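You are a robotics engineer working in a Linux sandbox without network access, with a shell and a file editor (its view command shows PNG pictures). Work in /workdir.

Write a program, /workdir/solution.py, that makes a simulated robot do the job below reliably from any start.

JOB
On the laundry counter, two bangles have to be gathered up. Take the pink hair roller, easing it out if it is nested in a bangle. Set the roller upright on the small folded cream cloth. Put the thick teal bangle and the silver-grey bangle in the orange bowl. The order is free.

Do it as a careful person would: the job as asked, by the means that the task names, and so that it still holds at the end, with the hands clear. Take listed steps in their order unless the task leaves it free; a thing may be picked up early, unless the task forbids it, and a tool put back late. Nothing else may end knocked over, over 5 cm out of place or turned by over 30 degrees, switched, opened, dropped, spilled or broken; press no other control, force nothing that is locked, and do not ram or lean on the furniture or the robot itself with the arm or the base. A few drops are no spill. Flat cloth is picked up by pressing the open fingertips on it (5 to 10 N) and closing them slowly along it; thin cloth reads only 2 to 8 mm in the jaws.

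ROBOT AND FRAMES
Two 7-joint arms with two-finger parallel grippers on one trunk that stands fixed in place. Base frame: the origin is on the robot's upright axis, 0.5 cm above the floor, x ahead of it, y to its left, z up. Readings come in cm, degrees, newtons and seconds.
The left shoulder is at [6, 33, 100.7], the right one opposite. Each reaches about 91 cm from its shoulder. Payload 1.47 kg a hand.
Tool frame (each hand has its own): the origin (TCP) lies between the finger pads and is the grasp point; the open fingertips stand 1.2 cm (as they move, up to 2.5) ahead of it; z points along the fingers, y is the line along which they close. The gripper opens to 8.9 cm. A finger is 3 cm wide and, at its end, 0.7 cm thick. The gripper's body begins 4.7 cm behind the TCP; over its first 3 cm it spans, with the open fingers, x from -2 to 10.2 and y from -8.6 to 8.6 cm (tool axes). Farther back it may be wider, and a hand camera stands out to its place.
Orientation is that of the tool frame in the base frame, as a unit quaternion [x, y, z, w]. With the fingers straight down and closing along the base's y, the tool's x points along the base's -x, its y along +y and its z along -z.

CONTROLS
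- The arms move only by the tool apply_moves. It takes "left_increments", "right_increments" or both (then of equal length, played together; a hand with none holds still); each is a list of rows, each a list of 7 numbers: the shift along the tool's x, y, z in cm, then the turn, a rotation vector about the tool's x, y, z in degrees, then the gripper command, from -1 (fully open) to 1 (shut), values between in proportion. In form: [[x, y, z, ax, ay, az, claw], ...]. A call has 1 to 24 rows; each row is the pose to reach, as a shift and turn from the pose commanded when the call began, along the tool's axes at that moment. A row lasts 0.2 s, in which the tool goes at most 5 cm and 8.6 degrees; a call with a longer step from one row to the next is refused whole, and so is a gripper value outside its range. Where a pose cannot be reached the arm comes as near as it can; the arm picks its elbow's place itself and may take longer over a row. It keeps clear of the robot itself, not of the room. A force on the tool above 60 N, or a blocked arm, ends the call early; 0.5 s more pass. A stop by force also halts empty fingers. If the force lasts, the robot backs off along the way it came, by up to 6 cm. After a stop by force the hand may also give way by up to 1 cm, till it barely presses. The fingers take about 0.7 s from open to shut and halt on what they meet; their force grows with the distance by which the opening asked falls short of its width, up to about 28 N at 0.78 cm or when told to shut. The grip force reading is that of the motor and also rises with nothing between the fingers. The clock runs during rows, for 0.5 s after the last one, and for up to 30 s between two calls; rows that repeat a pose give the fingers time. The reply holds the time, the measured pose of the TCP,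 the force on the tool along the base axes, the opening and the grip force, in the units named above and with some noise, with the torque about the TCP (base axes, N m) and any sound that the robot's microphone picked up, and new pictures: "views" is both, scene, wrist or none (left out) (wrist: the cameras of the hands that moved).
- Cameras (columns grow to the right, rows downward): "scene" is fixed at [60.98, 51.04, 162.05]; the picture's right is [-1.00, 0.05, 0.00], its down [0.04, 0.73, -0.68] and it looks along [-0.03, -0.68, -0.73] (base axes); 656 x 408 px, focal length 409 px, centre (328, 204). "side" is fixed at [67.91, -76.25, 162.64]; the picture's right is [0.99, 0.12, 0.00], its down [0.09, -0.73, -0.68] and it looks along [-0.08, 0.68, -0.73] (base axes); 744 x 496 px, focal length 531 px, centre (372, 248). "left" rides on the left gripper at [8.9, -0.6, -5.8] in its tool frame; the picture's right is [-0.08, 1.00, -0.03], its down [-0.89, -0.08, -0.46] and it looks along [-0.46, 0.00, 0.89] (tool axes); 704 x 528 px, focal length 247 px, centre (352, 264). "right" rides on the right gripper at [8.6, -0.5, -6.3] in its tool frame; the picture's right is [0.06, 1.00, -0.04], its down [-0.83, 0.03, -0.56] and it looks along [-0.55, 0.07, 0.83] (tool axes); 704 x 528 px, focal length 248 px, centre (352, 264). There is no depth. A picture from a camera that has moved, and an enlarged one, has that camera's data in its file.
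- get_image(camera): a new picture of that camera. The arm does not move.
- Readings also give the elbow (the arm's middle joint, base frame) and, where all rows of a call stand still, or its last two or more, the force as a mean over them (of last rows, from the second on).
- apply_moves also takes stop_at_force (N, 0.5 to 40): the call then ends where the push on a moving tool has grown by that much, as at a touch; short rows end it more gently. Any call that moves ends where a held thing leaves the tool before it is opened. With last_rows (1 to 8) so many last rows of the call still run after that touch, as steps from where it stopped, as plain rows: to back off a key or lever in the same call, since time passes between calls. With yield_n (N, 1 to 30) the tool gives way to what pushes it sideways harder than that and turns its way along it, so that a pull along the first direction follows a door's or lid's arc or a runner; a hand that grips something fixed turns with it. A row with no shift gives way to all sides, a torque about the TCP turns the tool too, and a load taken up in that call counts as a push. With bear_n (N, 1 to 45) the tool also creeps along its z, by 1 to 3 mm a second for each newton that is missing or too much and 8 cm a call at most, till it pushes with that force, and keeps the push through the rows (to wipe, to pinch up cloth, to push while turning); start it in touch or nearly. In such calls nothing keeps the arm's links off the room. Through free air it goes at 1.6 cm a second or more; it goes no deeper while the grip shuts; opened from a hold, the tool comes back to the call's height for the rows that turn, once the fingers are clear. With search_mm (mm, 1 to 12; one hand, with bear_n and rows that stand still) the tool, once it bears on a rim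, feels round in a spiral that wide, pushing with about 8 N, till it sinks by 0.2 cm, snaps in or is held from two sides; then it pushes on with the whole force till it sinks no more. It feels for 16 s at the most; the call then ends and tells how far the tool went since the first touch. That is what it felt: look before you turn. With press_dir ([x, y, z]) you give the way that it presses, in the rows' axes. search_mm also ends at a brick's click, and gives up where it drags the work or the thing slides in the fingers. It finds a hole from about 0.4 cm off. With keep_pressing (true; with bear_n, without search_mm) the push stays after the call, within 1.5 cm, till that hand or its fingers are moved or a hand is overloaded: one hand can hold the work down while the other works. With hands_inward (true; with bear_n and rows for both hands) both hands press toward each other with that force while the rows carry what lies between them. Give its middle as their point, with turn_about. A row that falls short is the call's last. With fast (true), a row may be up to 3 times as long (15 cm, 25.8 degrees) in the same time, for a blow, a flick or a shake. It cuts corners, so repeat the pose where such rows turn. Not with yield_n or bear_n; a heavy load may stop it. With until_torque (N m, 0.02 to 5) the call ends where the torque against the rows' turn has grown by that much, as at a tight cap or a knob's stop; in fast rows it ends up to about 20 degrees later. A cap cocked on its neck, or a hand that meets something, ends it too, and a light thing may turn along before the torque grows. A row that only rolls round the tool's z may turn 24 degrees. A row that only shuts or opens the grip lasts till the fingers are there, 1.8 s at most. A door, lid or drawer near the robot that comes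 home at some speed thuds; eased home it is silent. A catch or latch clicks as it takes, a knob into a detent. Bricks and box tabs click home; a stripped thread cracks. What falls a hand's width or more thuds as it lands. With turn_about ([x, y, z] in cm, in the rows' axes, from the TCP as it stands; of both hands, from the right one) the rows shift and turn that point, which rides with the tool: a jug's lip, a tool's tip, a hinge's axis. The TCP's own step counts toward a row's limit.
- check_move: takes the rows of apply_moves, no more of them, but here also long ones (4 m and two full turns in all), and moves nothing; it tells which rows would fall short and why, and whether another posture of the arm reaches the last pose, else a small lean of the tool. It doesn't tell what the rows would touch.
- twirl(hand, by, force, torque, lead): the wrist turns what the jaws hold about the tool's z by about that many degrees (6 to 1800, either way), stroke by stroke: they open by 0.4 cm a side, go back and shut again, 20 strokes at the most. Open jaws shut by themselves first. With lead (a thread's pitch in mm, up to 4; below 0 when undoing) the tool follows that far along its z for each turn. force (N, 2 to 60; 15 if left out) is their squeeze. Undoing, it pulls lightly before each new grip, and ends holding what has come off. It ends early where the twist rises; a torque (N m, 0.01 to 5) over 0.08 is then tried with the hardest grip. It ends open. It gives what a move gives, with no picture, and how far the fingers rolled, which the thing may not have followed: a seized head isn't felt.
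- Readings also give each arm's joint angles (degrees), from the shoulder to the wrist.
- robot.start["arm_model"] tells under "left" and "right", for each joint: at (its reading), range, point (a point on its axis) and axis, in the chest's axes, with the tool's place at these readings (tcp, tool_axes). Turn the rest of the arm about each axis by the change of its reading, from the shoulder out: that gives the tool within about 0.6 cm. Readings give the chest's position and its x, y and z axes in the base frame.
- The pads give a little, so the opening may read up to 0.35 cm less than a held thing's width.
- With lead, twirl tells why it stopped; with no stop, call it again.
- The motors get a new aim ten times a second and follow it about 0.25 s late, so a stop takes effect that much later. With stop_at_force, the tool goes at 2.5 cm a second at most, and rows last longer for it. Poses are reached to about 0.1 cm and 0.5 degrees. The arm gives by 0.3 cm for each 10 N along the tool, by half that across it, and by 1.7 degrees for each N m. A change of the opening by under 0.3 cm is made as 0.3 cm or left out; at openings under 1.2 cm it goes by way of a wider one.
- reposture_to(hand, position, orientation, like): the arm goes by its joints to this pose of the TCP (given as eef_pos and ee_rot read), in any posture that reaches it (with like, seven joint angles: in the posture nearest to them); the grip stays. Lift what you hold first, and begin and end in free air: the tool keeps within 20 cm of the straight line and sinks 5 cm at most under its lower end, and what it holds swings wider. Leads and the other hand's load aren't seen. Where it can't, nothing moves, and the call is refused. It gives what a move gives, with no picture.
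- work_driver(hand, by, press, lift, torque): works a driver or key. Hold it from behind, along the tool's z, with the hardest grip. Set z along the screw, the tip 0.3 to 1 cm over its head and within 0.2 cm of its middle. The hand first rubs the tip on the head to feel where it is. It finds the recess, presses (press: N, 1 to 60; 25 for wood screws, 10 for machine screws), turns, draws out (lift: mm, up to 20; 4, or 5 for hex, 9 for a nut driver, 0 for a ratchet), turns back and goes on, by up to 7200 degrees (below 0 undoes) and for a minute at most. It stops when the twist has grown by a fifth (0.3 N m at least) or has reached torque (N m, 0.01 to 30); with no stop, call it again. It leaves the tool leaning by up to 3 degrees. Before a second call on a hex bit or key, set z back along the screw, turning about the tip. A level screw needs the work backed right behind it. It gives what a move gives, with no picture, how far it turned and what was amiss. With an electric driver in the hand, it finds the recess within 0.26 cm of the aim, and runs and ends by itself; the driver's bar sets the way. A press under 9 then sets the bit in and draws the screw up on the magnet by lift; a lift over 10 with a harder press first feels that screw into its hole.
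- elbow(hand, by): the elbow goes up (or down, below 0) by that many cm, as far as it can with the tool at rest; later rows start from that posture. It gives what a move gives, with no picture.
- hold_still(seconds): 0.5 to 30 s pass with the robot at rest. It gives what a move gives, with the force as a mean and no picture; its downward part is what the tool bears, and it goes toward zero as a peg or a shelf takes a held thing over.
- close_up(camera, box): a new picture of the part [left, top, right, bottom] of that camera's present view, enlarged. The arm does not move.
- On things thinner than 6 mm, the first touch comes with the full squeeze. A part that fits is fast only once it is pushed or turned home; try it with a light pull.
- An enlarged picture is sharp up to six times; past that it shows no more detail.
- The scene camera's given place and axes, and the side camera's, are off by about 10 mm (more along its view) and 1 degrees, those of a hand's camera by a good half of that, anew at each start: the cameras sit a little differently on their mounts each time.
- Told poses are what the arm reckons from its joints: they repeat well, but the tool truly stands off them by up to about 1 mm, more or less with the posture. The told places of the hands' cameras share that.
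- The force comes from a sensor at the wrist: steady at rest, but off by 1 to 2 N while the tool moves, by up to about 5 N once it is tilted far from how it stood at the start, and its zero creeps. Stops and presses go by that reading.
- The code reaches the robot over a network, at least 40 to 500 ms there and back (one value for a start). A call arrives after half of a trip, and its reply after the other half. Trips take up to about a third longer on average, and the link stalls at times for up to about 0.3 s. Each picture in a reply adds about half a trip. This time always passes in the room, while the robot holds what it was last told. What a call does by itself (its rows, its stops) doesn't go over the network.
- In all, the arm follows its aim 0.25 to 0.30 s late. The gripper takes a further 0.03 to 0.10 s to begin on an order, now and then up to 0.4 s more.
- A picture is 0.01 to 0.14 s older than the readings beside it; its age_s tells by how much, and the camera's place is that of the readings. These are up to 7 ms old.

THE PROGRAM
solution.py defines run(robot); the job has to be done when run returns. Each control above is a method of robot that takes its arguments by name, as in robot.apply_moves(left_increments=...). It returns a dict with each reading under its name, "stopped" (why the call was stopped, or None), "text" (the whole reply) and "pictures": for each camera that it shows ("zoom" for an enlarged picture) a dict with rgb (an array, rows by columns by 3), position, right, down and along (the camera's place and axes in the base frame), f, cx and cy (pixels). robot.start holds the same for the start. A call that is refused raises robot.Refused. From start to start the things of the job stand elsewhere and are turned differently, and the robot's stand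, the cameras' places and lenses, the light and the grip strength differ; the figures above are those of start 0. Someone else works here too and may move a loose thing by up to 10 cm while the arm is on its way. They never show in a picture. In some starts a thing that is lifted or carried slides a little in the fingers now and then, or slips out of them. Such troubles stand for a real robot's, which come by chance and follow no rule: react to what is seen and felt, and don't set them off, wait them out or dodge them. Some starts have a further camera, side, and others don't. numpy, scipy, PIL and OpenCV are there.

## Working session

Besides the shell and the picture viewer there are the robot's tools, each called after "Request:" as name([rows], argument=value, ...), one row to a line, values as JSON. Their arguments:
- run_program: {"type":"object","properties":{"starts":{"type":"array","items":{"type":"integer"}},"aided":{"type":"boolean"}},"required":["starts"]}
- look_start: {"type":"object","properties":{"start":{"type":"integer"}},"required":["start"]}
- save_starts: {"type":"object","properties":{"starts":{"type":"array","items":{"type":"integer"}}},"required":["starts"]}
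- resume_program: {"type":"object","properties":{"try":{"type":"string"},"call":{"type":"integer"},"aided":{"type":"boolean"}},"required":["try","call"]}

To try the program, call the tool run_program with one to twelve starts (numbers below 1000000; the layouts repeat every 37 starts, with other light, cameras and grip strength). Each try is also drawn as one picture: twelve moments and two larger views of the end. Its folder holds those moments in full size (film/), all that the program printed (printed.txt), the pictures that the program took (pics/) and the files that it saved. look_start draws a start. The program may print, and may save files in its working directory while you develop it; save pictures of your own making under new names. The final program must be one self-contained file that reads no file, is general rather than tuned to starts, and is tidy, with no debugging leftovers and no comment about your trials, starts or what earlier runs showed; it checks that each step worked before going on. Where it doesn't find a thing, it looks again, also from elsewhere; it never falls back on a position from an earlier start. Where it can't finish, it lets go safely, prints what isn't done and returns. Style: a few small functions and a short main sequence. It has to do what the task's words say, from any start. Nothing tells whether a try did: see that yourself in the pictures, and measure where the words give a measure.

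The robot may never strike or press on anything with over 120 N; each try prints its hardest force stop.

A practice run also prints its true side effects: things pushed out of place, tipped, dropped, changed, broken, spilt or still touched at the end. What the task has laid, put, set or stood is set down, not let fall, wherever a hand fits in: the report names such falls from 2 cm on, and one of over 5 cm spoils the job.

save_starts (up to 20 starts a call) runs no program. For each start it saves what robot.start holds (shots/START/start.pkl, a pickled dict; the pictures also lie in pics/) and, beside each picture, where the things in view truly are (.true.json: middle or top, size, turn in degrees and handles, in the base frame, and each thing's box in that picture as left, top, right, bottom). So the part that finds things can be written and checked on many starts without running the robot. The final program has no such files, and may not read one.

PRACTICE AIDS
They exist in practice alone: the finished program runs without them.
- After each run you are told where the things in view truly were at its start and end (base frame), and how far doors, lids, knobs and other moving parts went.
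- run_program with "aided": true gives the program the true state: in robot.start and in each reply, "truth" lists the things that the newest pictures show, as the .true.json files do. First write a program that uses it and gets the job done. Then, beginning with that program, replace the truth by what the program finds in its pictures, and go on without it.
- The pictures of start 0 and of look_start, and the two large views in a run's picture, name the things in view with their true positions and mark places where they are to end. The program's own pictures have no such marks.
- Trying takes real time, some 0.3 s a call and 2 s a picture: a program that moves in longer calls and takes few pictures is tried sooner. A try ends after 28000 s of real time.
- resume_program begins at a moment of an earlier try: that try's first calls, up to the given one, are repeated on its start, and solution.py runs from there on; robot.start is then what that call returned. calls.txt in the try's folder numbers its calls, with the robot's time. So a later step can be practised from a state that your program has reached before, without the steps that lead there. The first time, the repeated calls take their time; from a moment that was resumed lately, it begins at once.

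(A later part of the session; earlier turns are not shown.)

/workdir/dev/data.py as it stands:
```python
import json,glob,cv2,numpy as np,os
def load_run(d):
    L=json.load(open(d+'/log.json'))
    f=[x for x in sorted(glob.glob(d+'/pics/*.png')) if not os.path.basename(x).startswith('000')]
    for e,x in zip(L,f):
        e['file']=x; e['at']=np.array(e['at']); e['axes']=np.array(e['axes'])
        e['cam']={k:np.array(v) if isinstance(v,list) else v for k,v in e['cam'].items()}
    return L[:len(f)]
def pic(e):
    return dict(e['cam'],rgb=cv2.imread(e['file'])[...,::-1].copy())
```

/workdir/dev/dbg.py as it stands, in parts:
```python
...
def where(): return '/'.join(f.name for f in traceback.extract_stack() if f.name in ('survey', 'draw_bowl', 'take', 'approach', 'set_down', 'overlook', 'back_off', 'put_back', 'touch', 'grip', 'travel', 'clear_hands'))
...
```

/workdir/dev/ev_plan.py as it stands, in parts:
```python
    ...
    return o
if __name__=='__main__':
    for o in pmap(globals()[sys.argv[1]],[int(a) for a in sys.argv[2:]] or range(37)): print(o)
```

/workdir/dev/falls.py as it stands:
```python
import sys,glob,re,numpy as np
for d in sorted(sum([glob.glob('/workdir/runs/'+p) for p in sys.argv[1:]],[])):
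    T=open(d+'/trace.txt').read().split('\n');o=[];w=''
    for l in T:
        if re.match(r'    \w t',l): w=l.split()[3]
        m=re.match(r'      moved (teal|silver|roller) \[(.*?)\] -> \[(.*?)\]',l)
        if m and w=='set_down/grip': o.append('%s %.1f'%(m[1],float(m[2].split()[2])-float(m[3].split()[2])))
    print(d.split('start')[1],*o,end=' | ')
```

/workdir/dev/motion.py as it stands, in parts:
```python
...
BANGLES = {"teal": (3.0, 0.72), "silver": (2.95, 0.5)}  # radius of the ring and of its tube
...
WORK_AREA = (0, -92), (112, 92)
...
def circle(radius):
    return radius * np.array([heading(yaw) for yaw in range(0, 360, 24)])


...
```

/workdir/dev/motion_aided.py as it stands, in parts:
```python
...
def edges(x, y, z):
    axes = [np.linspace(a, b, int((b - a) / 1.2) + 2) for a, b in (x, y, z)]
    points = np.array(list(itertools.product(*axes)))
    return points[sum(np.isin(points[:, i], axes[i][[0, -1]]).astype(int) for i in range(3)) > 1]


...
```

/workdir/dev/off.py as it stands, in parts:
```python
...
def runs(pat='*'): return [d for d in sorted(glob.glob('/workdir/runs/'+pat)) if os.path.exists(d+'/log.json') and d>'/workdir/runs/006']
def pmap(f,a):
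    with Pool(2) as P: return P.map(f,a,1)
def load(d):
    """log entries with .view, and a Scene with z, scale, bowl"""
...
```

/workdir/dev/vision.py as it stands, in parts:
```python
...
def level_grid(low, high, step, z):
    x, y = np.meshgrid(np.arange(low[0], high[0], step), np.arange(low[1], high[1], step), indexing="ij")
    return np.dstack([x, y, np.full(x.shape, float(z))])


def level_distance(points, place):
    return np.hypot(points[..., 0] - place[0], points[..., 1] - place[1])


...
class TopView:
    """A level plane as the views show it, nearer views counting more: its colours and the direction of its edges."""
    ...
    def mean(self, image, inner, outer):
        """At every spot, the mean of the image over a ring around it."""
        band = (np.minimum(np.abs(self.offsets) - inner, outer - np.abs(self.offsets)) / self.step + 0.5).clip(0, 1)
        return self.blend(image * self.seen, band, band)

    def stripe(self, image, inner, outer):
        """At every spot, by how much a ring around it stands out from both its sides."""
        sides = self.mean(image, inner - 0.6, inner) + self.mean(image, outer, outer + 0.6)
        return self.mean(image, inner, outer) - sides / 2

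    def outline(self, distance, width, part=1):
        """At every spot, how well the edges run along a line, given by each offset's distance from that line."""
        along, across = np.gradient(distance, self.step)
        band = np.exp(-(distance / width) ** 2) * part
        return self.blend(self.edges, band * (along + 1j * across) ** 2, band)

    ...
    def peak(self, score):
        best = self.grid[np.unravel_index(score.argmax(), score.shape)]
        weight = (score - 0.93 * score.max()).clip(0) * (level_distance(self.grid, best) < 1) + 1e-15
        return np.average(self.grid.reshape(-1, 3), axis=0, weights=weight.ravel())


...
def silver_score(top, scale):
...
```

Request:
run_program(starts=[3724,3725,3726,3727,3728,3729,3730,3731,3732,3733,3734,3735], aided=true)

```text
start 3724: the program ran to its end; ended at 215 s after 82 calls; force stops 0; side effects: none; picture: runs/016_start3724/film.png
truly, at the start (base frame, cm): hair roller middle [32.4, 50.5, 93.5], turned -22.0 degrees; polishing cloth middle [30.8, 69.2, 91.1], turned 143.0 degrees; bangle middle [31.8, 50.3, 91.2], turned -26.0 degrees; drip bowl middle [67.3, 64.9, 95.1], turned 142.0 degrees; bangle middle [72.0, 39.4, 91.0], turned -67.0 degrees
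truly, at the end (base frame, cm): hair roller middle [30.8, 69.0, 94.8], turned -35.0 degrees; polishing cloth middle [30.8, 69.2, 91.1], turned 143.0 degrees; bangle middle [67.9, 66.3, 91.6], turned -65.0 degrees; drip bowl middle [67.3, 64.9, 95.1], turned 142.0 degrees; bangle middle [65.1, 65.9, 92.4], turned -27.0 degrees; flannel middle [13.2, 86.5, 90.7], its own corners [[12.0, 106.1, 90.7], [-5.9, 86.1, 90.7], [14.1, 67.7, 90.7], [32.0, 87.8, 90.7]], 100% lying open
truly, parts that move: hand steamer steam switch slides from 0 (shut) to 14 (open) mm: 0 at the start, 0 to 0 on the way, 0 at the end; tumble dryer program dial turns from 0 (shut) to 315 (open) degrees: -0 at the start, -0 to -0 on the way, -0 at the end; tumble dryer power button slides from 0 (shut) to 2 (open) mm: -0 at the start, -0 to -0 on the way, -0 at the end; tumble dryer water tank slides from 0 (shut) to 206 (open) mm: 0 at the start, 0 to 0 on the way, 0 at the end; tumble dryer start button slides from 0 (shut) to 2 (open) mm: -0 at the start, -0 to -0 on the way, -0 at the end; laundry chest duster drawer slides from 0 (shut) to 406 (open) mm: 0 at the start, 0 to 0 on the way, 0 at the end; washing machine soap drawer slides from 0 (shut) to 206 (open) mm: 0 at the start, 0 to 0 on the way, 0 at the end; washing machine program dial turns from 0 (shut) to 315 (open) degrees: -0 at the start, -0 to -0 on the way, -0 at the end
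The hair roller is in its place.
The teal bangle is in its place.
The silver bangle is in its place.

start 3725: the program ran to its end; ended at 223 s after 86 calls; force stops 0; side effects: none; picture: runs/016_start3725/film.png
truly, at the start (base frame, cm): hair roller middle [59.5, -26.2, 87.2], turned -159.0 degrees; polishing cloth middle [72.6, 11.5, 84.9], turned -59.0 degrees; bangle middle [59.5, -26.2, 85.0], turned -159.0 degrees; drip bowl middle [85.2, -30.6, 88.7], turned -93.0 degrees; bangle middle [77.0, -46.4, 84.8], turned 65.0 degrees; stain brush middle [62.5, -54.7, 86.0], turned -61.0 degrees; tumble dryer start button middle [54.2, -31.9, 72.8], slid to -0.0 (shut 0.0, open 0.2)
truly, at the end (base frame, cm): hair roller middle [72.4, 11.5, 88.4], turned -129.0 degrees; polishing cloth middle [72.6, 11.5, 84.9], turned -59.0 degrees; bangle middle [83.4, -30.0, 85.4], turned -138.0 degrees; drip bowl middle [85.2, -30.6, 88.7], turned -93.0 degrees; bangle middle [86.6, -28.8, 86.0], turned 77.0 degrees
truly, parts that move: tumble dryer start button slides from 0 (shut) to 2 (open) mm: -0 at the start, -0 to -0 on the way, -0 at the end; stain spray trigger turns from 0 (shut) to 20 (open) degrees: -0 at the start, -0 to -0 on the way, -0 at the end
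The hair roller is in its place.
The teal bangle is in its place.
The silver bangle is in its place.

start 3726: the program ran to its end; ended at 229 s after 84 calls; force stops 0; side effects: none; picture: runs/016_start3726/film.png
truly, at the start (base frame, cm): hair roller middle [63.2, 14.8, 87.3], turned -143.0 degrees; polishing cloth middle [89.2, 10.5, 85.0], turned -10.0 degrees; bangle middle [63.2, 14.8, 85.1], turned -143.0 degrees; drip bowl middle [80.2, -19.5, 88.8], turned -106.0 degrees; bangle middle [65.0, -11.6, 84.9], turned 34.0 degrees
truly, at the end (base frame, cm): hair roller middle [88.9, 10.6, 88.4], turned -140.0 degrees; polishing cloth middle [89.2, 10.5, 85.0], turned -10.0 degrees; bangle middle [80.2, -18.2, 85.5], turned -147.0 degrees; drip bowl middle [80.2, -19.5, 88.8], turned -106.0 degrees; bangle middle [79.2, -21.0, 86.2], turned 57.0 degrees
truly, parts that move: hand steamer steam switch slides from 0 (shut) to 13 (open) mm: 0 at the start, 0 to 0 on the way, 0 at the end
The hair roller is in its place.
The teal bangle is in its place.
The silver bangle is in its place.

start 3727: the program ran to its end; ended at 222 s after 84 calls; force stops 0; side effects: none; picture: runs/016_start3727/film.png
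truly, at the start (base frame, cm): hair roller middle [50.8, 17.6, 87.1], turned 152.0 degrees; polishing cloth middle [67.9, 27.5, 84.8], turned -117.0 degrees; bangle middle [50.8, 17.6, 84.9], turned 152.0 degrees; drip bowl middle [78.8, 10.3, 88.5], turned -84.0 degrees; bangle middle [70.1, -24.9, 84.7], turned -81.0 degrees
truly, at the end (base frame, cm): hair roller middle [67.6, 27.4, 88.2], turned 166.0 degrees; polishing cloth middle [67.9, 27.5, 84.8], turned -117.0 degrees; bangle middle [78.8, 9.1, 85.3], turned 124.0 degrees; drip bowl middle [78.8, 10.3, 88.5], turned -84.0 degrees; bangle middle [79.1, 9.1, 86.4], turned -62.0 degrees
truly, parts that move: hand steamer steam switch slides from 0 (shut) to 13 (open) mm: 0 at the start, 0 to 0 on the way, 0 at the end; stain spray trigger turns from 0 (shut) to 20 (open) degrees: -0 at the start, -0 to -0 on the way, -0 at the end
The hair roller is in its place.
The teal bangle is in its place.
The silver bangle is in its place.

start 3728: the program ran to its end; ended at 209 s after 85 calls; force stops 0; side effects: none; picture: runs/016_start3728/film.png
truly, at the start (base frame, cm): hair roller middle [42.8, 32.3, 99.1], turned 148.0 degrees; polishing cloth middle [57.9, 59.9, 96.5], turned 132.0 degrees; bangle middle [42.5, 32.3, 96.6], turned 138.0 degrees; drip bowl middle [84.7, 54.3, 100.7], turned 124.0 degrees; bangle middle [71.6, 29.3, 96.4], turned -120.0 degrees
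truly, at the end (base frame, cm): hair roller middle [57.4, 59.6, 100.4], turned 176.0 degrees; polishing cloth middle [57.9, 59.9, 96.5], turned 132.0 degrees; bangle middle [87.2, 54.3, 97.0], turned 175.0 degrees; drip bowl middle [84.9, 54.6, 100.7], turned 124.0 degrees; bangle middle [86.4, 56.5, 98.0], turned -62.0 degrees; flannel middle [8.7, 90.8, 96.1], its own corners [[7.4, 111.3, 96.1], [-11.2, 90.3, 96.1], [9.7, 71.2, 96.1], [28.4, 92.2, 96.1]], 100% lying open; tumble dryer water tank middle [25.9, 61.0, 83.8], slid to 0.0 (shut 0.0, open 21.6)
truly, parts that move: tumble dryer water tank slides from 0 (shut) to 216 (open) mm: 0 at the start, 0 to 0 on the way, 0 at the end; tumble dryer program dial turns from 0 (shut) to 315 (open) degrees: -0 at the start, -0 to -0 on the way, -0 at the end; tumble dryer power button slides from 0 (shut) to 2 (open) mm: -0 at the start, -0 to -0 on the way, -0 at the end; tumble dryer start button slides from 0 (shut) to 2 (open) mm: -0 at the start, -0 to -0 on the way, -0 at the end; washing machine soap drawer slides from 0 (shut) to 216 (open) mm: 0 at the start, 0 to 0 on the way, 0 at the end; hand steamer steam switch slides from 0 (shut) to 15 (open) mm: 0 at the start, 0 to 0 on the way, 0 at the end; stain spray trigger turns from 0 (shut) to 20 (open) degrees: -0 at the start, -0 to -0 on the way, -0 at the end; washing machine program dial turns from 0 (shut) to 315 (open) degrees: -0 at the start, -0 to -0 on the way, -0 at the end
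The hair roller is in its place.
The teal bangle is in its place.
The silver bangle is in its place.

start 3729: the program ran to its end; ended at 255 s after 84 calls; force stops 0; side effects: none; picture: runs/016_start3729/film.png
truly, at the start (base frame, cm): hair roller middle [53.3, -26.7, 95.8], turned 112.0 degrees; polishing cloth middle [60.4, -12.1, 93.3], turned 54.0 degrees; bangle middle [53.5, -26.6, 93.4], turned 91.0 degrees; drip bowl middle [86.5, -30.5, 97.4], turned -105.0 degrees; bangle middle [55.0, -40.8, 93.2], turned 35.0 degrees
truly, at the end (base frame, cm): hair roller middle [60.1, -12.2, 97.0], turned 124.0 degrees; polishing cloth middle [60.4, -12.1, 93.3], turned 54.0 degrees; bangle middle [87.9, -31.6, 93.8], turned 42.0 degrees; drip bowl middle [86.5, -30.6, 97.4], turned -105.0 degrees; bangle middle [87.9, -28.9, 94.7], turned 84.0 degrees
truly, parts that move: tumble dryer program dial turns from 0 (shut) to 315 (open) degrees: -0 at the start, -0 to -0 on the way, -0 at the end
The hair roller is in its place.
The teal bangle is in its place.
The silver bangle is in its place.

start 3730: the program ran to its end; ended at 235 s after 83 calls; force stops 0; side effects: none; picture: runs/016_start3730/film.png
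truly, at the start (base frame, cm): hair roller middle [68.1, -4.3, 85.5], turned 104.0 degrees; polishing cloth middle [75.4, 16.1, 83.2], turned -134.0 degrees; bangle middle [68.1, -4.3, 83.3], turned 104.0 degrees; drip bowl middle [84.0, -30.7, 86.9], turned -5.0 degrees; bangle middle [83.5, -13.6, 83.1], turned 1.0 degrees
truly, at the end (base frame, cm): hair roller middle [75.2, 16.1, 86.6], turned 121.0 degrees; polishing cloth middle [75.4, 16.1, 83.2], turned -134.0 degrees; bangle middle [84.3, -30.8, 83.7], turned 22.0 degrees; drip bowl middle [84.0, -30.7, 86.9], turned -5.0 degrees; bangle middle [83.8, -30.5, 84.8], turned -70.0 degrees
truly, parts that move: tumble dryer water tank slides from 0 (shut) to 189 (open) mm: 0 at the start, 0 to 0 on the way, 0 at the end; laundry chest duster drawer slides from 0 (shut) to 372 (open) mm: 0 at the start, 0 to 0 on the way, 0 at the end; tumble dryer door turns from 0 (shut) to 130 (open) degrees: 0 at the start, 0 to 0 on the way, 0 at the end; hand steamer steam switch slides from 0 (shut) to 13 (open) mm: 0 at the start, 0 to 0 on the way, 0 at the end
The hair roller is in its place.
The teal bangle is in its place.
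The silver bangle is in its place.

start 3731: the program ran to its end; ended at 213 s after 81 calls; force stops 0; side effects: none; picture: runs/016_start3731/film.png
truly, at the start (base frame, cm): hair roller middle [53.5, -13.9, 94.2], turned 168.0 degrees; polishing cloth middle [56.1, 0.6, 91.7], turned -106.0 degrees; bangle middle [53.0, -14.0, 91.8], turned 177.0 degrees; drip bowl middle [78.5, -3.2, 95.7], turned 20.0 degrees; bangle middle [53.6, -25.4, 91.6], turned 125.0 degrees
truly, at the end (base frame, cm): hair roller middle [55.9, 0.6, 95.4], turned -180.0 degrees; polishing cloth middle [56.1, 0.6, 91.7], turned -106.0 degrees; bangle middle [79.3, -1.8, 92.2], turned -157.0 degrees; drip bowl middle [78.5, -3.2, 95.7], turned 20.0 degrees; bangle middle [79.0, -0.9, 93.4], turned 156.0 degrees; sponge middle [49.2, -82.5, 92.7]
truly, parts that move: tumble dryer water tank slides from 0 (shut) to 207 (open) mm: 0 at the start, 0 to 0 on the way, 0 at the end; stain spray trigger turns from 0 (shut) to 20 (open) degrees: -0 at the start, -0 to -0 on the way, -0 at the end
The hair roller is in its place.
The teal bangle is in its place.
The silver bangle is in its place.

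start 3732: the program ran to its end; ended at 213 s after 83 calls; force stops 0; side effects: none; picture: runs/016_start3732/film.png
truly, at the start (base frame, cm): hair roller middle [59.9, 15.6, 86.8], turned -122.0 degrees; polishing cloth middle [77.2, 15.5, 84.5], turned 170.0 degrees; bangle middle [59.9, 15.6, 84.6], turned -122.0 degrees; drip bowl middle [81.8, -23.6, 88.2], turned -150.0 degrees; bangle middle [67.2, -21.7, 84.4], turned -113.0 degrees
truly, at the end (base frame, cm): hair roller middle [76.9, 15.4, 87.9], turned -114.0 degrees; polishing cloth middle [77.2, 15.5, 84.5], turned 170.0 degrees; bangle middle [83.6, -24.3, 84.9], turned -119.0 degrees; drip bowl middle [82.0, -23.6, 88.2], turned -149.0 degrees; bangle middle [82.0, -25.9, 85.8], turned -137.0 degrees
truly, parts that move: hand steamer steam switch slides from 0 (shut) to 13 (open) mm: 0 at the start, 0 to 0 on the way, 0 at the end; stain spray trigger turns from 0 (shut) to 20 (open) degrees: -0 at the start, -0 to -0 on the way, -0 at the end
The hair roller is in its place.
The teal bangle is in its place.
The silver bangle is in its place.

start 3733: the program ran to its end; ended at 220 s after 84 calls; force stops 0; side effects: none; picture: runs/016_start3733/film.png
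truly, at the start (base frame, cm): hair roller middle [59.8, -0.3, 94.4], turned 133.0 degrees; polishing cloth middle [65.8, 19.0, 91.9], turned -58.0 degrees; bangle middle [59.6, -0.6, 92.0], turned 147.0 degrees; drip bowl middle [66.6, -26.4, 96.0], turned -120.0 degrees; bangle middle [62.9, -42.1, 91.8], turned 28.0 degrees; tumble dryer program dial middle [51.7, -1.9, 80.4], turned to -0.0 degrees (shut 0.0, open 315.0)
truly, at the end (base frame, cm): hair roller middle [65.5, 19.1, 95.6], turned 154.0 degrees; polishing cloth middle [65.8, 19.0, 91.9], turned -58.0 degrees; bangle middle [67.8, -25.1, 92.4], turned 139.0 degrees; drip bowl middle [66.7, -26.3, 96.0], turned -120.0 degrees; bangle middle [68.8, -25.0, 93.6], turned 20.0 degrees
truly, parts that move: tumble dryer program dial turns from 0 (shut) to 315 (open) degrees: -0 at the start, -0 to -0 on the way, -0 at the end; hand steamer steam switch slides from 0 (shut) to 15 (open) mm: 0 at the start, 0 to 0 on the way, 0 at the end; washing machine soap drawer slides from 0 (shut) to 209 (open) mm: 0 at the start, 0 to 0 on the way, 0 at the end; tumble dryer water tank slides from 0 (shut) to 209 (open) mm: 0 at the start, 0 to 0 on the way, 0 at the end; stain spray trigger turns from 0 (shut) to 20 (open) degrees: -0 at the start, -0 to -0 on the way, -0 at the end
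The hair roller is in its place.
The teal bangle is in its place.
The silver bangle is in its place.

start 3734: the program ran to its end; ended at 225 s after 91 calls; force stops 0; side effects: none; picture: runs/016_start3734/film.png
truly, at the start (base frame, cm): hair roller middle [80.3, -30.7, 96.1], turned -102.0 degrees; polishing cloth middle [65.9, 8.6, 93.6], turned 59.0 degrees; bangle middle [79.9, -30.9, 93.7], turned -96.0 degrees; drip bowl middle [90.2, -15.4, 97.7], turned 145.0 degrees; bangle middle [46.3, -33.1, 93.4], turned 92.0 degrees
truly, at the end (base frame, cm): hair roller middle [65.6, 8.6, 97.3], turned -68.0 degrees; polishing cloth middle [65.9, 8.6, 93.6], turned 59.0 degrees; bangle middle [87.8, -14.6, 94.1], turned -50.0 degrees; drip bowl middle [86.3, -16.4, 97.7], turned 143.0 degrees; bangle middle [88.1, -17.2, 95.0], turned 87.0 degrees; sponge middle [53.5, -74.1, 94.6]
truly, parts that move: tumble dryer program dial turns from 0 (shut) to 315 (open) degrees: -0 at the start, -0 to -0 on the way, -0 at the end; tumble dryer water tank slides from 0 (shut) to 210 (open) mm: 0 at the start, 0 to 0 on the way, 0 at the end; hand steamer steam switch slides from 0 (shut) to 15 (open) mm: 0 at the start, 0 to 0 on the way, 0 at the end; stain spray trigger turns from 0 (shut) to 20 (open) degrees: -0 at the start, -0 to -0 on the way, -0 at the end
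The hair roller is in its place.
The teal bangle is in its place.
The silver bangle is in its place.

start 3735: the program ran to its end; ended at 205 s after 82 calls; force stops 0; side effects: none; picture: runs/016_start3735/film.png
truly, at the start (base frame, cm): hair roller middle [70.4, -3.8, 96.2], turned 163.0 degrees; polishing cloth middle [82.9, -24.2, 93.7], turned -60.0 degrees; bangle middle [70.9, -3.6, 93.8], turned 167.0 degrees; drip bowl middle [82.9, -51.8, 97.9], turned -155.0 degrees; bangle middle [66.4, -38.5, 93.6], turned 136.0 degrees
truly, at the end (base frame, cm): hair roller middle [82.7, -24.1, 97.5], turned 144.0 degrees; polishing cloth middle [82.9, -24.2, 93.7], turned -60.0 degrees; bangle middle [84.5, -50.2, 94.2], turned 171.0 degrees; drip bowl middle [82.9, -51.8, 97.9], turned -155.0 degrees; bangle middle [84.7, -53.5, 95.0], turned 125.0 degrees; laundry capsule middle [17.9, -62.5, 94.0], turned -176.0 degrees; laundry capsule middle [27.0, -65.9, 94.0], turned 145.0 degrees; laundry capsule middle [13.4, -69.1, 94.0], turned -175.0 degrees; laundry capsule middle [18.6, -75.4, 94.0], turned 165.0 degrees; sponge middle [36.9, -59.1, 94.8]; measuring jug middle [36.0, -87.6, 100.8], turned -138.0 degrees; stain spray trigger middle [59.1, -68.8, 112.3], turned to -0.0 degrees (shut 0.0, open 20.0); stain brush middle [45.2, -48.3, 94.9], turned -135.0 degrees; stain spray middle [58.9, -65.5, 105.0], turned 93.0 degrees
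truly, parts that move: stain spray trigger turns from 0 (shut) to 20 (open) degrees: -0 at the start, -0 to -0 on the way, -0 at the end; hand steamer steam switch slides from 0 (shut) to 15 (open) mm: 0 at the start, 0 to 0 on the way, 0 at the end; washing machine soap drawer slides from 0 (shut) to 214 (open) mm: 0 at the start, 0 to 0 on the way, 0 at the end; tumble dryer program dial turns from 0 (shut) to 315 (open) degrees: -0 at the start, -0 to -0 on the way, -0 at the end; tumble dryer water tank slides from 0 (shut) to 214 (open) mm: 0 at the start, 0 to 0 on the way, 0 at the end
The hair roller is in its place.
The teal bangle is in its place.
The silver bangle is in its place.
```

```bash
cd /workdir/dev && python3 sum.py '015*' '016*' | cut -c1-330; python3 falls.py '015*' '016*'
```

```text
3712 L12 235s F2 C70 S65 r69 c65 | l0.2/30 l0.1/30 r0.0/46 r1.0/40 r1.0/29 r1.0/40 r1.0/29 | err b 0.24,-0.38 q1
3713 L13 213s F3 S70 r73 c66 | l0.1/30 l0.0/30 r1.3/40 r1.4/32 r1.4/40 r1.4/32 | 
3714 L14 245s F4 r69 c74 | l0.1/30 l-0.0/30 l1.1/40 l1.1/29 r0.9/40 r0.9/26 | 
3715 L15 229s F3 S72 r71 c73 | r0.1/30 r-0.0/30 r0.9/40 r0.9/29 r0.9/40 r0.9/29 | 
3716 L16 212s F2 T66 S61 r74 c49 | l1.2/50 l0.0/50 l1.7/40 l1.4/32 l1.4/40 l1.1/29 | err c 17.72,14.19 q0.49
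3717 L17 217s F6 C74 S72 r71 | l0.7/40 l0.2/40 r1.1/40 r1.1/29 r1.0/40 r1.0/32 | 
3718 L18 209s F3 C73 S72 c62 | l0.2/25 l0.1/25 l1.0/40 l1.0/29 l0.9/40 l0.9/23 | mv silver 0.8 t11
3719 L19 213s F5 C71 c64 | r1.0/45 r0.3/45 r1.0/40 r1.0/29 r1.0/40 r1.0/26 | err b 0.46,-0.05 q1; err b 0.43,-0.05 q1; err b 0.41,-0.08 q1; err b 0.38,0.07 q1
3720 L20 230s F3 C72 S73 r71 c67 | l0.3/30 l0.2/30 r1.0/40 r1.0/29 r1.0/40 r1.0/32 | mv roller 0.4 t1; mv silver 0.5 t26; mv silver 3.3 t17
3721 L21 236s F2 S48 r74 c60 | r0.1/30 r0.1/30 r0.9/40 r0.9/29 l0.9/40 l0.9/29 | mv bowl 5.1 t0
3722 L22 287s F2 S68 | l0.3/30 l0.2/30 r0.2/46 r2.2/40 r2.5/38 r2.4/40 r2.4/38 | mv bowl 0.2 t1; mv teal 1.7 t0
3723 L23 261s F3 S62 c71 | l0.1/30 l0.0/30 l0.1/46 l1.3/40 l1.3/32 l1.1/40 l1.1/29 | mv bowl 0.4 t0
3724 L24 215s F3 S69 c61 | l0.2/25 l0.0/25 l1.3/40 l1.0/29 l1.0/40 l1.0/23 | 
3725 L25 223s F4 S59 c61 | l0.2/30 l-0.0/30 r1.0/40 r1.0/29 r0.9/40 r0.9/23 | mv teal 2.0 t0
3726 L26 229s F4 S45 | l0.8/40 l0.3/40 r1.0/40 r1.0/29 r1.0/40 r1.0/29 | mv silver 2.5 t10
3727 L27 222s F3 S65 r72 c72 | l0.1/30 l0.0/30 l1.0/40 l1.0/29 l1.2/40 l1.0/29 | mv roller 0.4 t0; err s -0.08,-0.38 q0.90
3728 L28 209s F3 C70 T74 c66 | l0.1/30 l-0.0/30 l2.1/40 l2.0/41 l1.8/40 l1.8/41 | err c -0.4,-0.45 q0.72; mv teal 1.9 t0; err b -0.4,-0.56 q1; err c -0.4,-0.45 q0.73
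3729 L29 255s F4 r65 | l0.1/30 l-0.0/30 r1.5/40 r1.5/35 r1.5/40 r1.5/35 | 
3730 L30 235s F4 S56 r73 c69 | l0.1/30 l-0.0/30 r1.4/40 r1.4/32 r1.3/40 r1.3/32 | 
3731 L31 213s F3 r62 c68 | r0.1/30 r-0.0/30 r1.0/40 r1.0/29 r1.0/40 r1.0/29 | 
3732 L32 213s F3 S56 c65 | l0.1/30 l0.0/30 r2.1/40 r2.1/38 r1.1/40 r1.2/23 | mv roller 0.3 t1; mv teal 1.8 t0
3733 L33 220s F3 C72 S65 r74 c56 | l0.1/30 l-0.0/30 r1.1/40 r1.0/29 r1.0/40 r1.0/26 | err s -0.04,-0.36 q0.89; mv silver 0.4 t10
3734 L34 225s F2 R66 S74 r73 c66 | r0.1/30 r0.0/30 r0.2/46 r2.0/40 r2.0/41 r1.9/40 r1.8/38 | 
3735 L35 205s F3  | r0.2/30 r0.1/30 r1.4/40 r1.4/32 r1.0/40 r1.0/32 | 
3712 teal 0.8 silver 1.2 | 3713 teal 0.8 teal 0.0 silver 0.9 | 3714 teal 0.7 silver 0.5 | 3715 teal 0.8 silver 0.5 | 3716 teal 0.9 | 3717 teal 1.0 silver 0.5 | 3718 teal 0.8 | 3719 teal 0.9 silver 0.6 | 3720 teal 1.0 silver 1.8 | 3721 teal 0.8 silver 0.6 | 3722 teal 1.6 silver 0.8 | 3723 teal 1.0 silver 0.3 | 3724 teal 0.8 silver 1.2 | 3725 teal 0.9 silver 0.2 | 3726 teal 0.8 silver 0.9 | 3727 teal 0.8 | 3728 teal 1.6 | 3729 teal 1.1 | 3730 teal 1.1 silver 0.5 | 3731 teal 0.8 | 3732 teal 1.8 | 3733 teal 0.8 | 3734 teal 1.5 silver 0.4 | 3735 teal 1.2 | 
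```

```bash
cd /workdir/dev; grep -B3 -A3 "moved silver" ../runs/015_start3720/trace.txt | grep -v search | cut -c1-140 | tail -9; cat > mk_silver.py <<'E'
from off import *
def job(d):
    f='/tmp/sil_%s.pkl'%d[14:]
    if os.path.exists(f): return
    L,view,S=load(d);vs=[view(e) for e in L[:12]];s=S.scale;c=np.array(L[11]['truth']['silver']['centre'])
    top=TopView(vs,*WORK_AREA,.25,S.z+.5*s)
    for a in ('light','red','blue','seen'): setattr(top,a,getattr(top,a).astype(np.float16))
    top.edges=top.edges.astype(np.complex64);top.slopes=top.slopes.astype(np.complex64);top.grid=None
    pickle.dump((d[-4:],top.__dict__,s,c,S.places['bowl']),open(f,'wb'))
pmap(job,runs('01[02-9]*'))
E
rm /tmp/rol_*; python3 mk_silver.py; cat > t.py <<'E'
from off import *
def comps(top,scale):
    radius, tube = np.multiply(BANGLES["silver"], scale)
    ring = radius - tube, radius + tube
    coloured = top.mean((np.hypot(top.red, top.blue) / 0.15 - 1).clip(0, 1), *ring)
    grey = top.stripe((top.blue - top.red).clip(-0.15, 0.2), *ring)
    bright = top.stripe(top.light, *ring).clip(-0.2, 0.2)
    plain=top.mean(np.hypot(top.red, top.blue)<.15,-1,radius+1.5)
    return top.circle(radius,.7),grey,bright,coloured,plain
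def get(f):
    n,t,s,c,b=pickle.load(open(f,'rb'));top=TopView.__new__(TopView);top.__dict__=t;top.grid=level_grid(*WORK_AREA,.25,0)
    for a in ('light','red','blue','seen'): setattr(top,a,getattr(top,a).astype(float))
    return n,top,s,c,b
def job(f):
    n,top,s,c,b=get(f);sc=silver_score(top,s);D=level_distance(top.grid,c);C=comps(top,s)
    sc[(level_distance(top.grid,(0,0))<40)|(level_distance(top.grid,b)<7)]*=.3
    i,j=(sc*(D<1)).argmax(),(sc*(D>2)).argmax()
    G=top.light-(top.red+top.blue)/3;rgb=(np.exp(np.dstack([G+top.blue,G,G+top.red]))-8).clip(0,255).astype(np.uint8)
    im=np.vstack([cv2.resize(cv2.getRectSubPix(rgb,(48,48),tuple(map(float,np.unravel_index(k,D.shape)[::-1]))),(160,160)) for k in (i,j)]);cv2.putText(im,n,(2,12),0,.4,(0,255,255))
    return [int(n),sc.flat[i],*[x.flat[i] for x in C],sc.flat[j],*[x.flat[j] for x in C]],im
if __name__=='__main__':
    R=sorted(pmap(job,glob.glob('/tmp/sil_*')),key=lambda r:r[0][1]-r[0][7])
    E=np.array([r[0] for r in R]);print(E[:8]);print(np.percentile(E,[0,50,100],axis=0))
    cv2.imwrite('m1.jpg',np.hstack([r[1] for r in R[:8]]))
E
python3 t.py
```

```text
  plan bowl right cost 1.0 tilt 32 turn -1 roll 24 [ 81.83 -10.46  97.26]
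--
    r t 209.5 set_down/touch [ 81.37 -10.61  99.23] w 1.07 F [-0.8, 0.1, 0.4] q [-134  -58  120   59   59   55    2] stopped in row 11 (righ
      moved teal [ 80.8 -13.   93.8] -> [ 81.2 -13.4  93.8] tilt 0 in tool [-2.9  3.6  5.1] -> [-2.3  3.9  4.1]
    r t 211.4 set_down/grip [ 81.28 -10.6   99.22] w 2.26 F [-0.8, 0.0, 0.7] q [-134  -58  120   59   59   55    2]  
      moved silver [ 80.6 -13.   96.3] -> [ 78.3 -11.3  94.5] tilt 17 in tool [-1.6  3.   1.7] -> [-4.7  2.   2.4]
    r t 212.6 set_down [ 80.96 -10.66 100.31] w 2.26 F [-0.7, 0.0, 0.5] q [-133  -57  119   60   59   56    2]  
    r t 214.3 set_down [ 78.63 -11.34 108.99] w 2.26 F [-0.9, 0.0, 0.3] q [-132  -50  115   56   55   65    4]  
  in_bowl silver True
[[3726.      0.45    0.32    0.04    0.03    0.      1.      0.36    0.28    0.01    0.2     0.      0.63]
 [3721.      0.48    0.34    0.04    0.04    0.      1.      0.39    0.29    0.01    0.2     0.      0.51]
 [3732.      0.57    0.43    0.05   -0.04   -0.      0.98    0.41    0.32    0.01    0.17    0.      0.57]
 [2013.      0.59    0.49    0.04   -0.05    0.      1.      0.43    0.36    0.      0.2    -0.      0.65]
 [3716.      0.61    0.48    0.05   -0.07    0.      1.      0.44    0.2     0.06    0.2     0.      0.95]
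 [2034.      0.59    0.46    0.05   -0.04    0.      0.99    0.41    0.39    0.      0.08    0.03    0.65]
 [2014.      0.6     0.49    0.05   -0.11    0.      1.      0.4     0.33    0.      0.2     0.      0.6 ]
 [3725.      0.59    0.43    0.05   -0.01    0.      0.99    0.39    0.33    0.      0.2    -0.      0.56]]
[[2000.      0.45    0.32    0.03   -0.12   -0.      0.97    0.29    0.19   -0.03   -0.07   -0.      0.48]
 [3704.5     0.71    0.52    0.06   -0.      0.      1.      0.4     0.33    0.01    0.2     0.      0.6 ]
 [3735.      0.85    0.6     0.09    0.17    0.02    1.      0.51    0.47    0.06    0.2     0.34    1.  ]]
```

View /workdir/dev/m1.jpg

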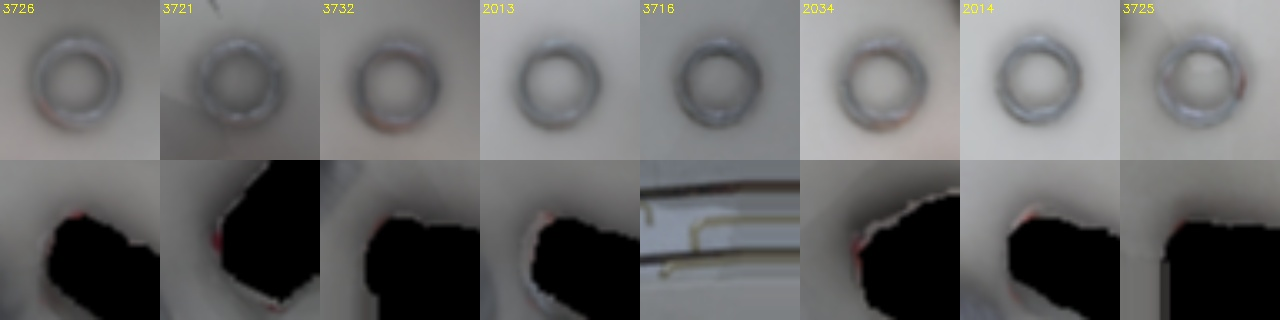

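```bash
cd /workdir/dev && cat > mk_silver2.py <<'E'
from off import *
def job(d):
    L,view,S=load(d);s=S.scale;c=np.array(L[11]['truth']['silver']['centre'])
    for i,e in enumerate(L):
        if 'silver' in e['uses'] and e['tag']!='survey':
            c=np.array(e['truth']['silver']['centre']);top=TopView([view(e)],c-17,c+17,.125,S.z+.5*s)
            for a in ('light','red','blue','seen'): setattr(top,a,getattr(top,a).astype(np.float16))
            top.edges=top.edges.astype(np.complex64);top.slopes=top.slopes.astype(np.complex64);top.grid=top.grid.astype(np.float32)
            pickle.dump((d[-4:],top.__dict__,s,c,S.places['bowl']),open('/tmp/siln_%s_%d.pkl'%(d[14:],i),'wb'))
pmap(job,runs('01[02-9]*'))
E
python3 mk_silver2.py; cat > t.py <<'E'
from off import *
def variants(top,scale):
    radius, tube = np.multiply(BANGLES["silver"], scale)
    ring = radius - tube, radius + tube
    grey = top.stripe((top.blue - top.red).clip(-0.15, 0.2), *ring)
    plain=top.mean((2-np.hypot(top.red, top.blue)/.15).clip(0,1),-1,radius+tube)
    a,b=top.circle(radius,.7),top.circle(radius,1.0);c=(top.circle(radius-.55,.5)+top.circle(radius+.55,.5))/2
    d=np.abs(top.offsets)-radius;ang=np.angle(top.offsets)
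    q=np.min([top.outline(d,.9,np.cos(ang-k*np.pi/4)**4) for k in range(4)],axis=0)
    g=grey.clip(-.1,.06)
    return silver_score(top,scale),(a+3*grey)*plain,(b+4*g)*plain,(c+4*g)*plain,(q+4*g)*plain,(c+5*g)*plain
def job(f):
    n,t,s,c,b=pickle.load(open(f,'rb'));top=TopView.__new__(TopView);top.__dict__=t
    if top.grid is None: top.grid=level_grid(*WORK_AREA,.25,0)
    else: top.needed=np.where(level_distance(top.grid,c)<1.6,.4,.75)
    for a in ('light','red','blue','seen'): setattr(top,a,getattr(top,a).astype(float))
    D=level_distance(top.grid,c);ok=~((level_distance(top.grid,(0,0))<40)|(level_distance(top.grid,b)<7))
    return [[v[D<1].max(),v[ok&(D>2)].max(),v[D<1].max()-v[ok&(D>2)].max(),level_distance(top.peak(v*(D<2)),c)] for v in variants(top,s)]
for p in ('sil_','siln_'):
    R=np.array(pmap(job,glob.glob('/tmp/%s*'%p)));print(p,len(R))
    for k in range(R.shape[1]): print(k,*np.percentile(R[:,k],[0,50,100],axis=0).T)
E
python3 t.py
```

```text
sil_ 62
0 [0.45 0.71 0.85] [0.29 0.4  0.51] [0.09 0.3  0.52] [0.   0.15 0.51]
1 [0.44 0.71 0.87] [0.28 0.39 0.45] [0.04 0.32 0.56] [0.03 0.16 0.49]
2 [0.51 0.76 0.85] [0.3  0.4  0.47] [0.09 0.36 0.53] [0.01 0.15 0.45]
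3 [0.54 0.77 0.87] [0.3  0.4  0.46] [0.11 0.38 0.55] [0.03 0.15 0.44]
4 [0.44 0.73 0.83] [0.24 0.38 0.44] [0.04 0.36 0.56] [0.01 0.16 0.54]
5 [0.58 0.83 0.93] [0.32 0.43 0.5 ] [0.12 0.4  0.6 ] [0.02 0.15 0.44]
siln_ 125
0 [0.71 0.93 1.16] [0.2  0.33 0.62] [0.23 0.6  0.77] [0.01 0.15 0.47]
1 [0.73 0.9  1.09] [0.11 0.27 0.38] [0.44 0.62 0.84] [0.01 0.13 0.46]
2 [0.75 0.88 1.  ] [0.11 0.25 0.37] [0.5  0.62 0.77] [0.02 0.14 0.45]
3 [0.75 0.9  1.03] [0.11 0.26 0.39] [0.49 0.63 0.79] [0.01 0.15 0.4 ]
4 [0.62 0.86 0.99] [0.06 0.22 0.36] [0.39 0.63 0.83] [0.03 0.14 0.46]
5 [0.8  0.95 1.09] [0.12 0.26 0.4 ] [0.53 0.68 0.85] [0.01 0.15 0.41]
```

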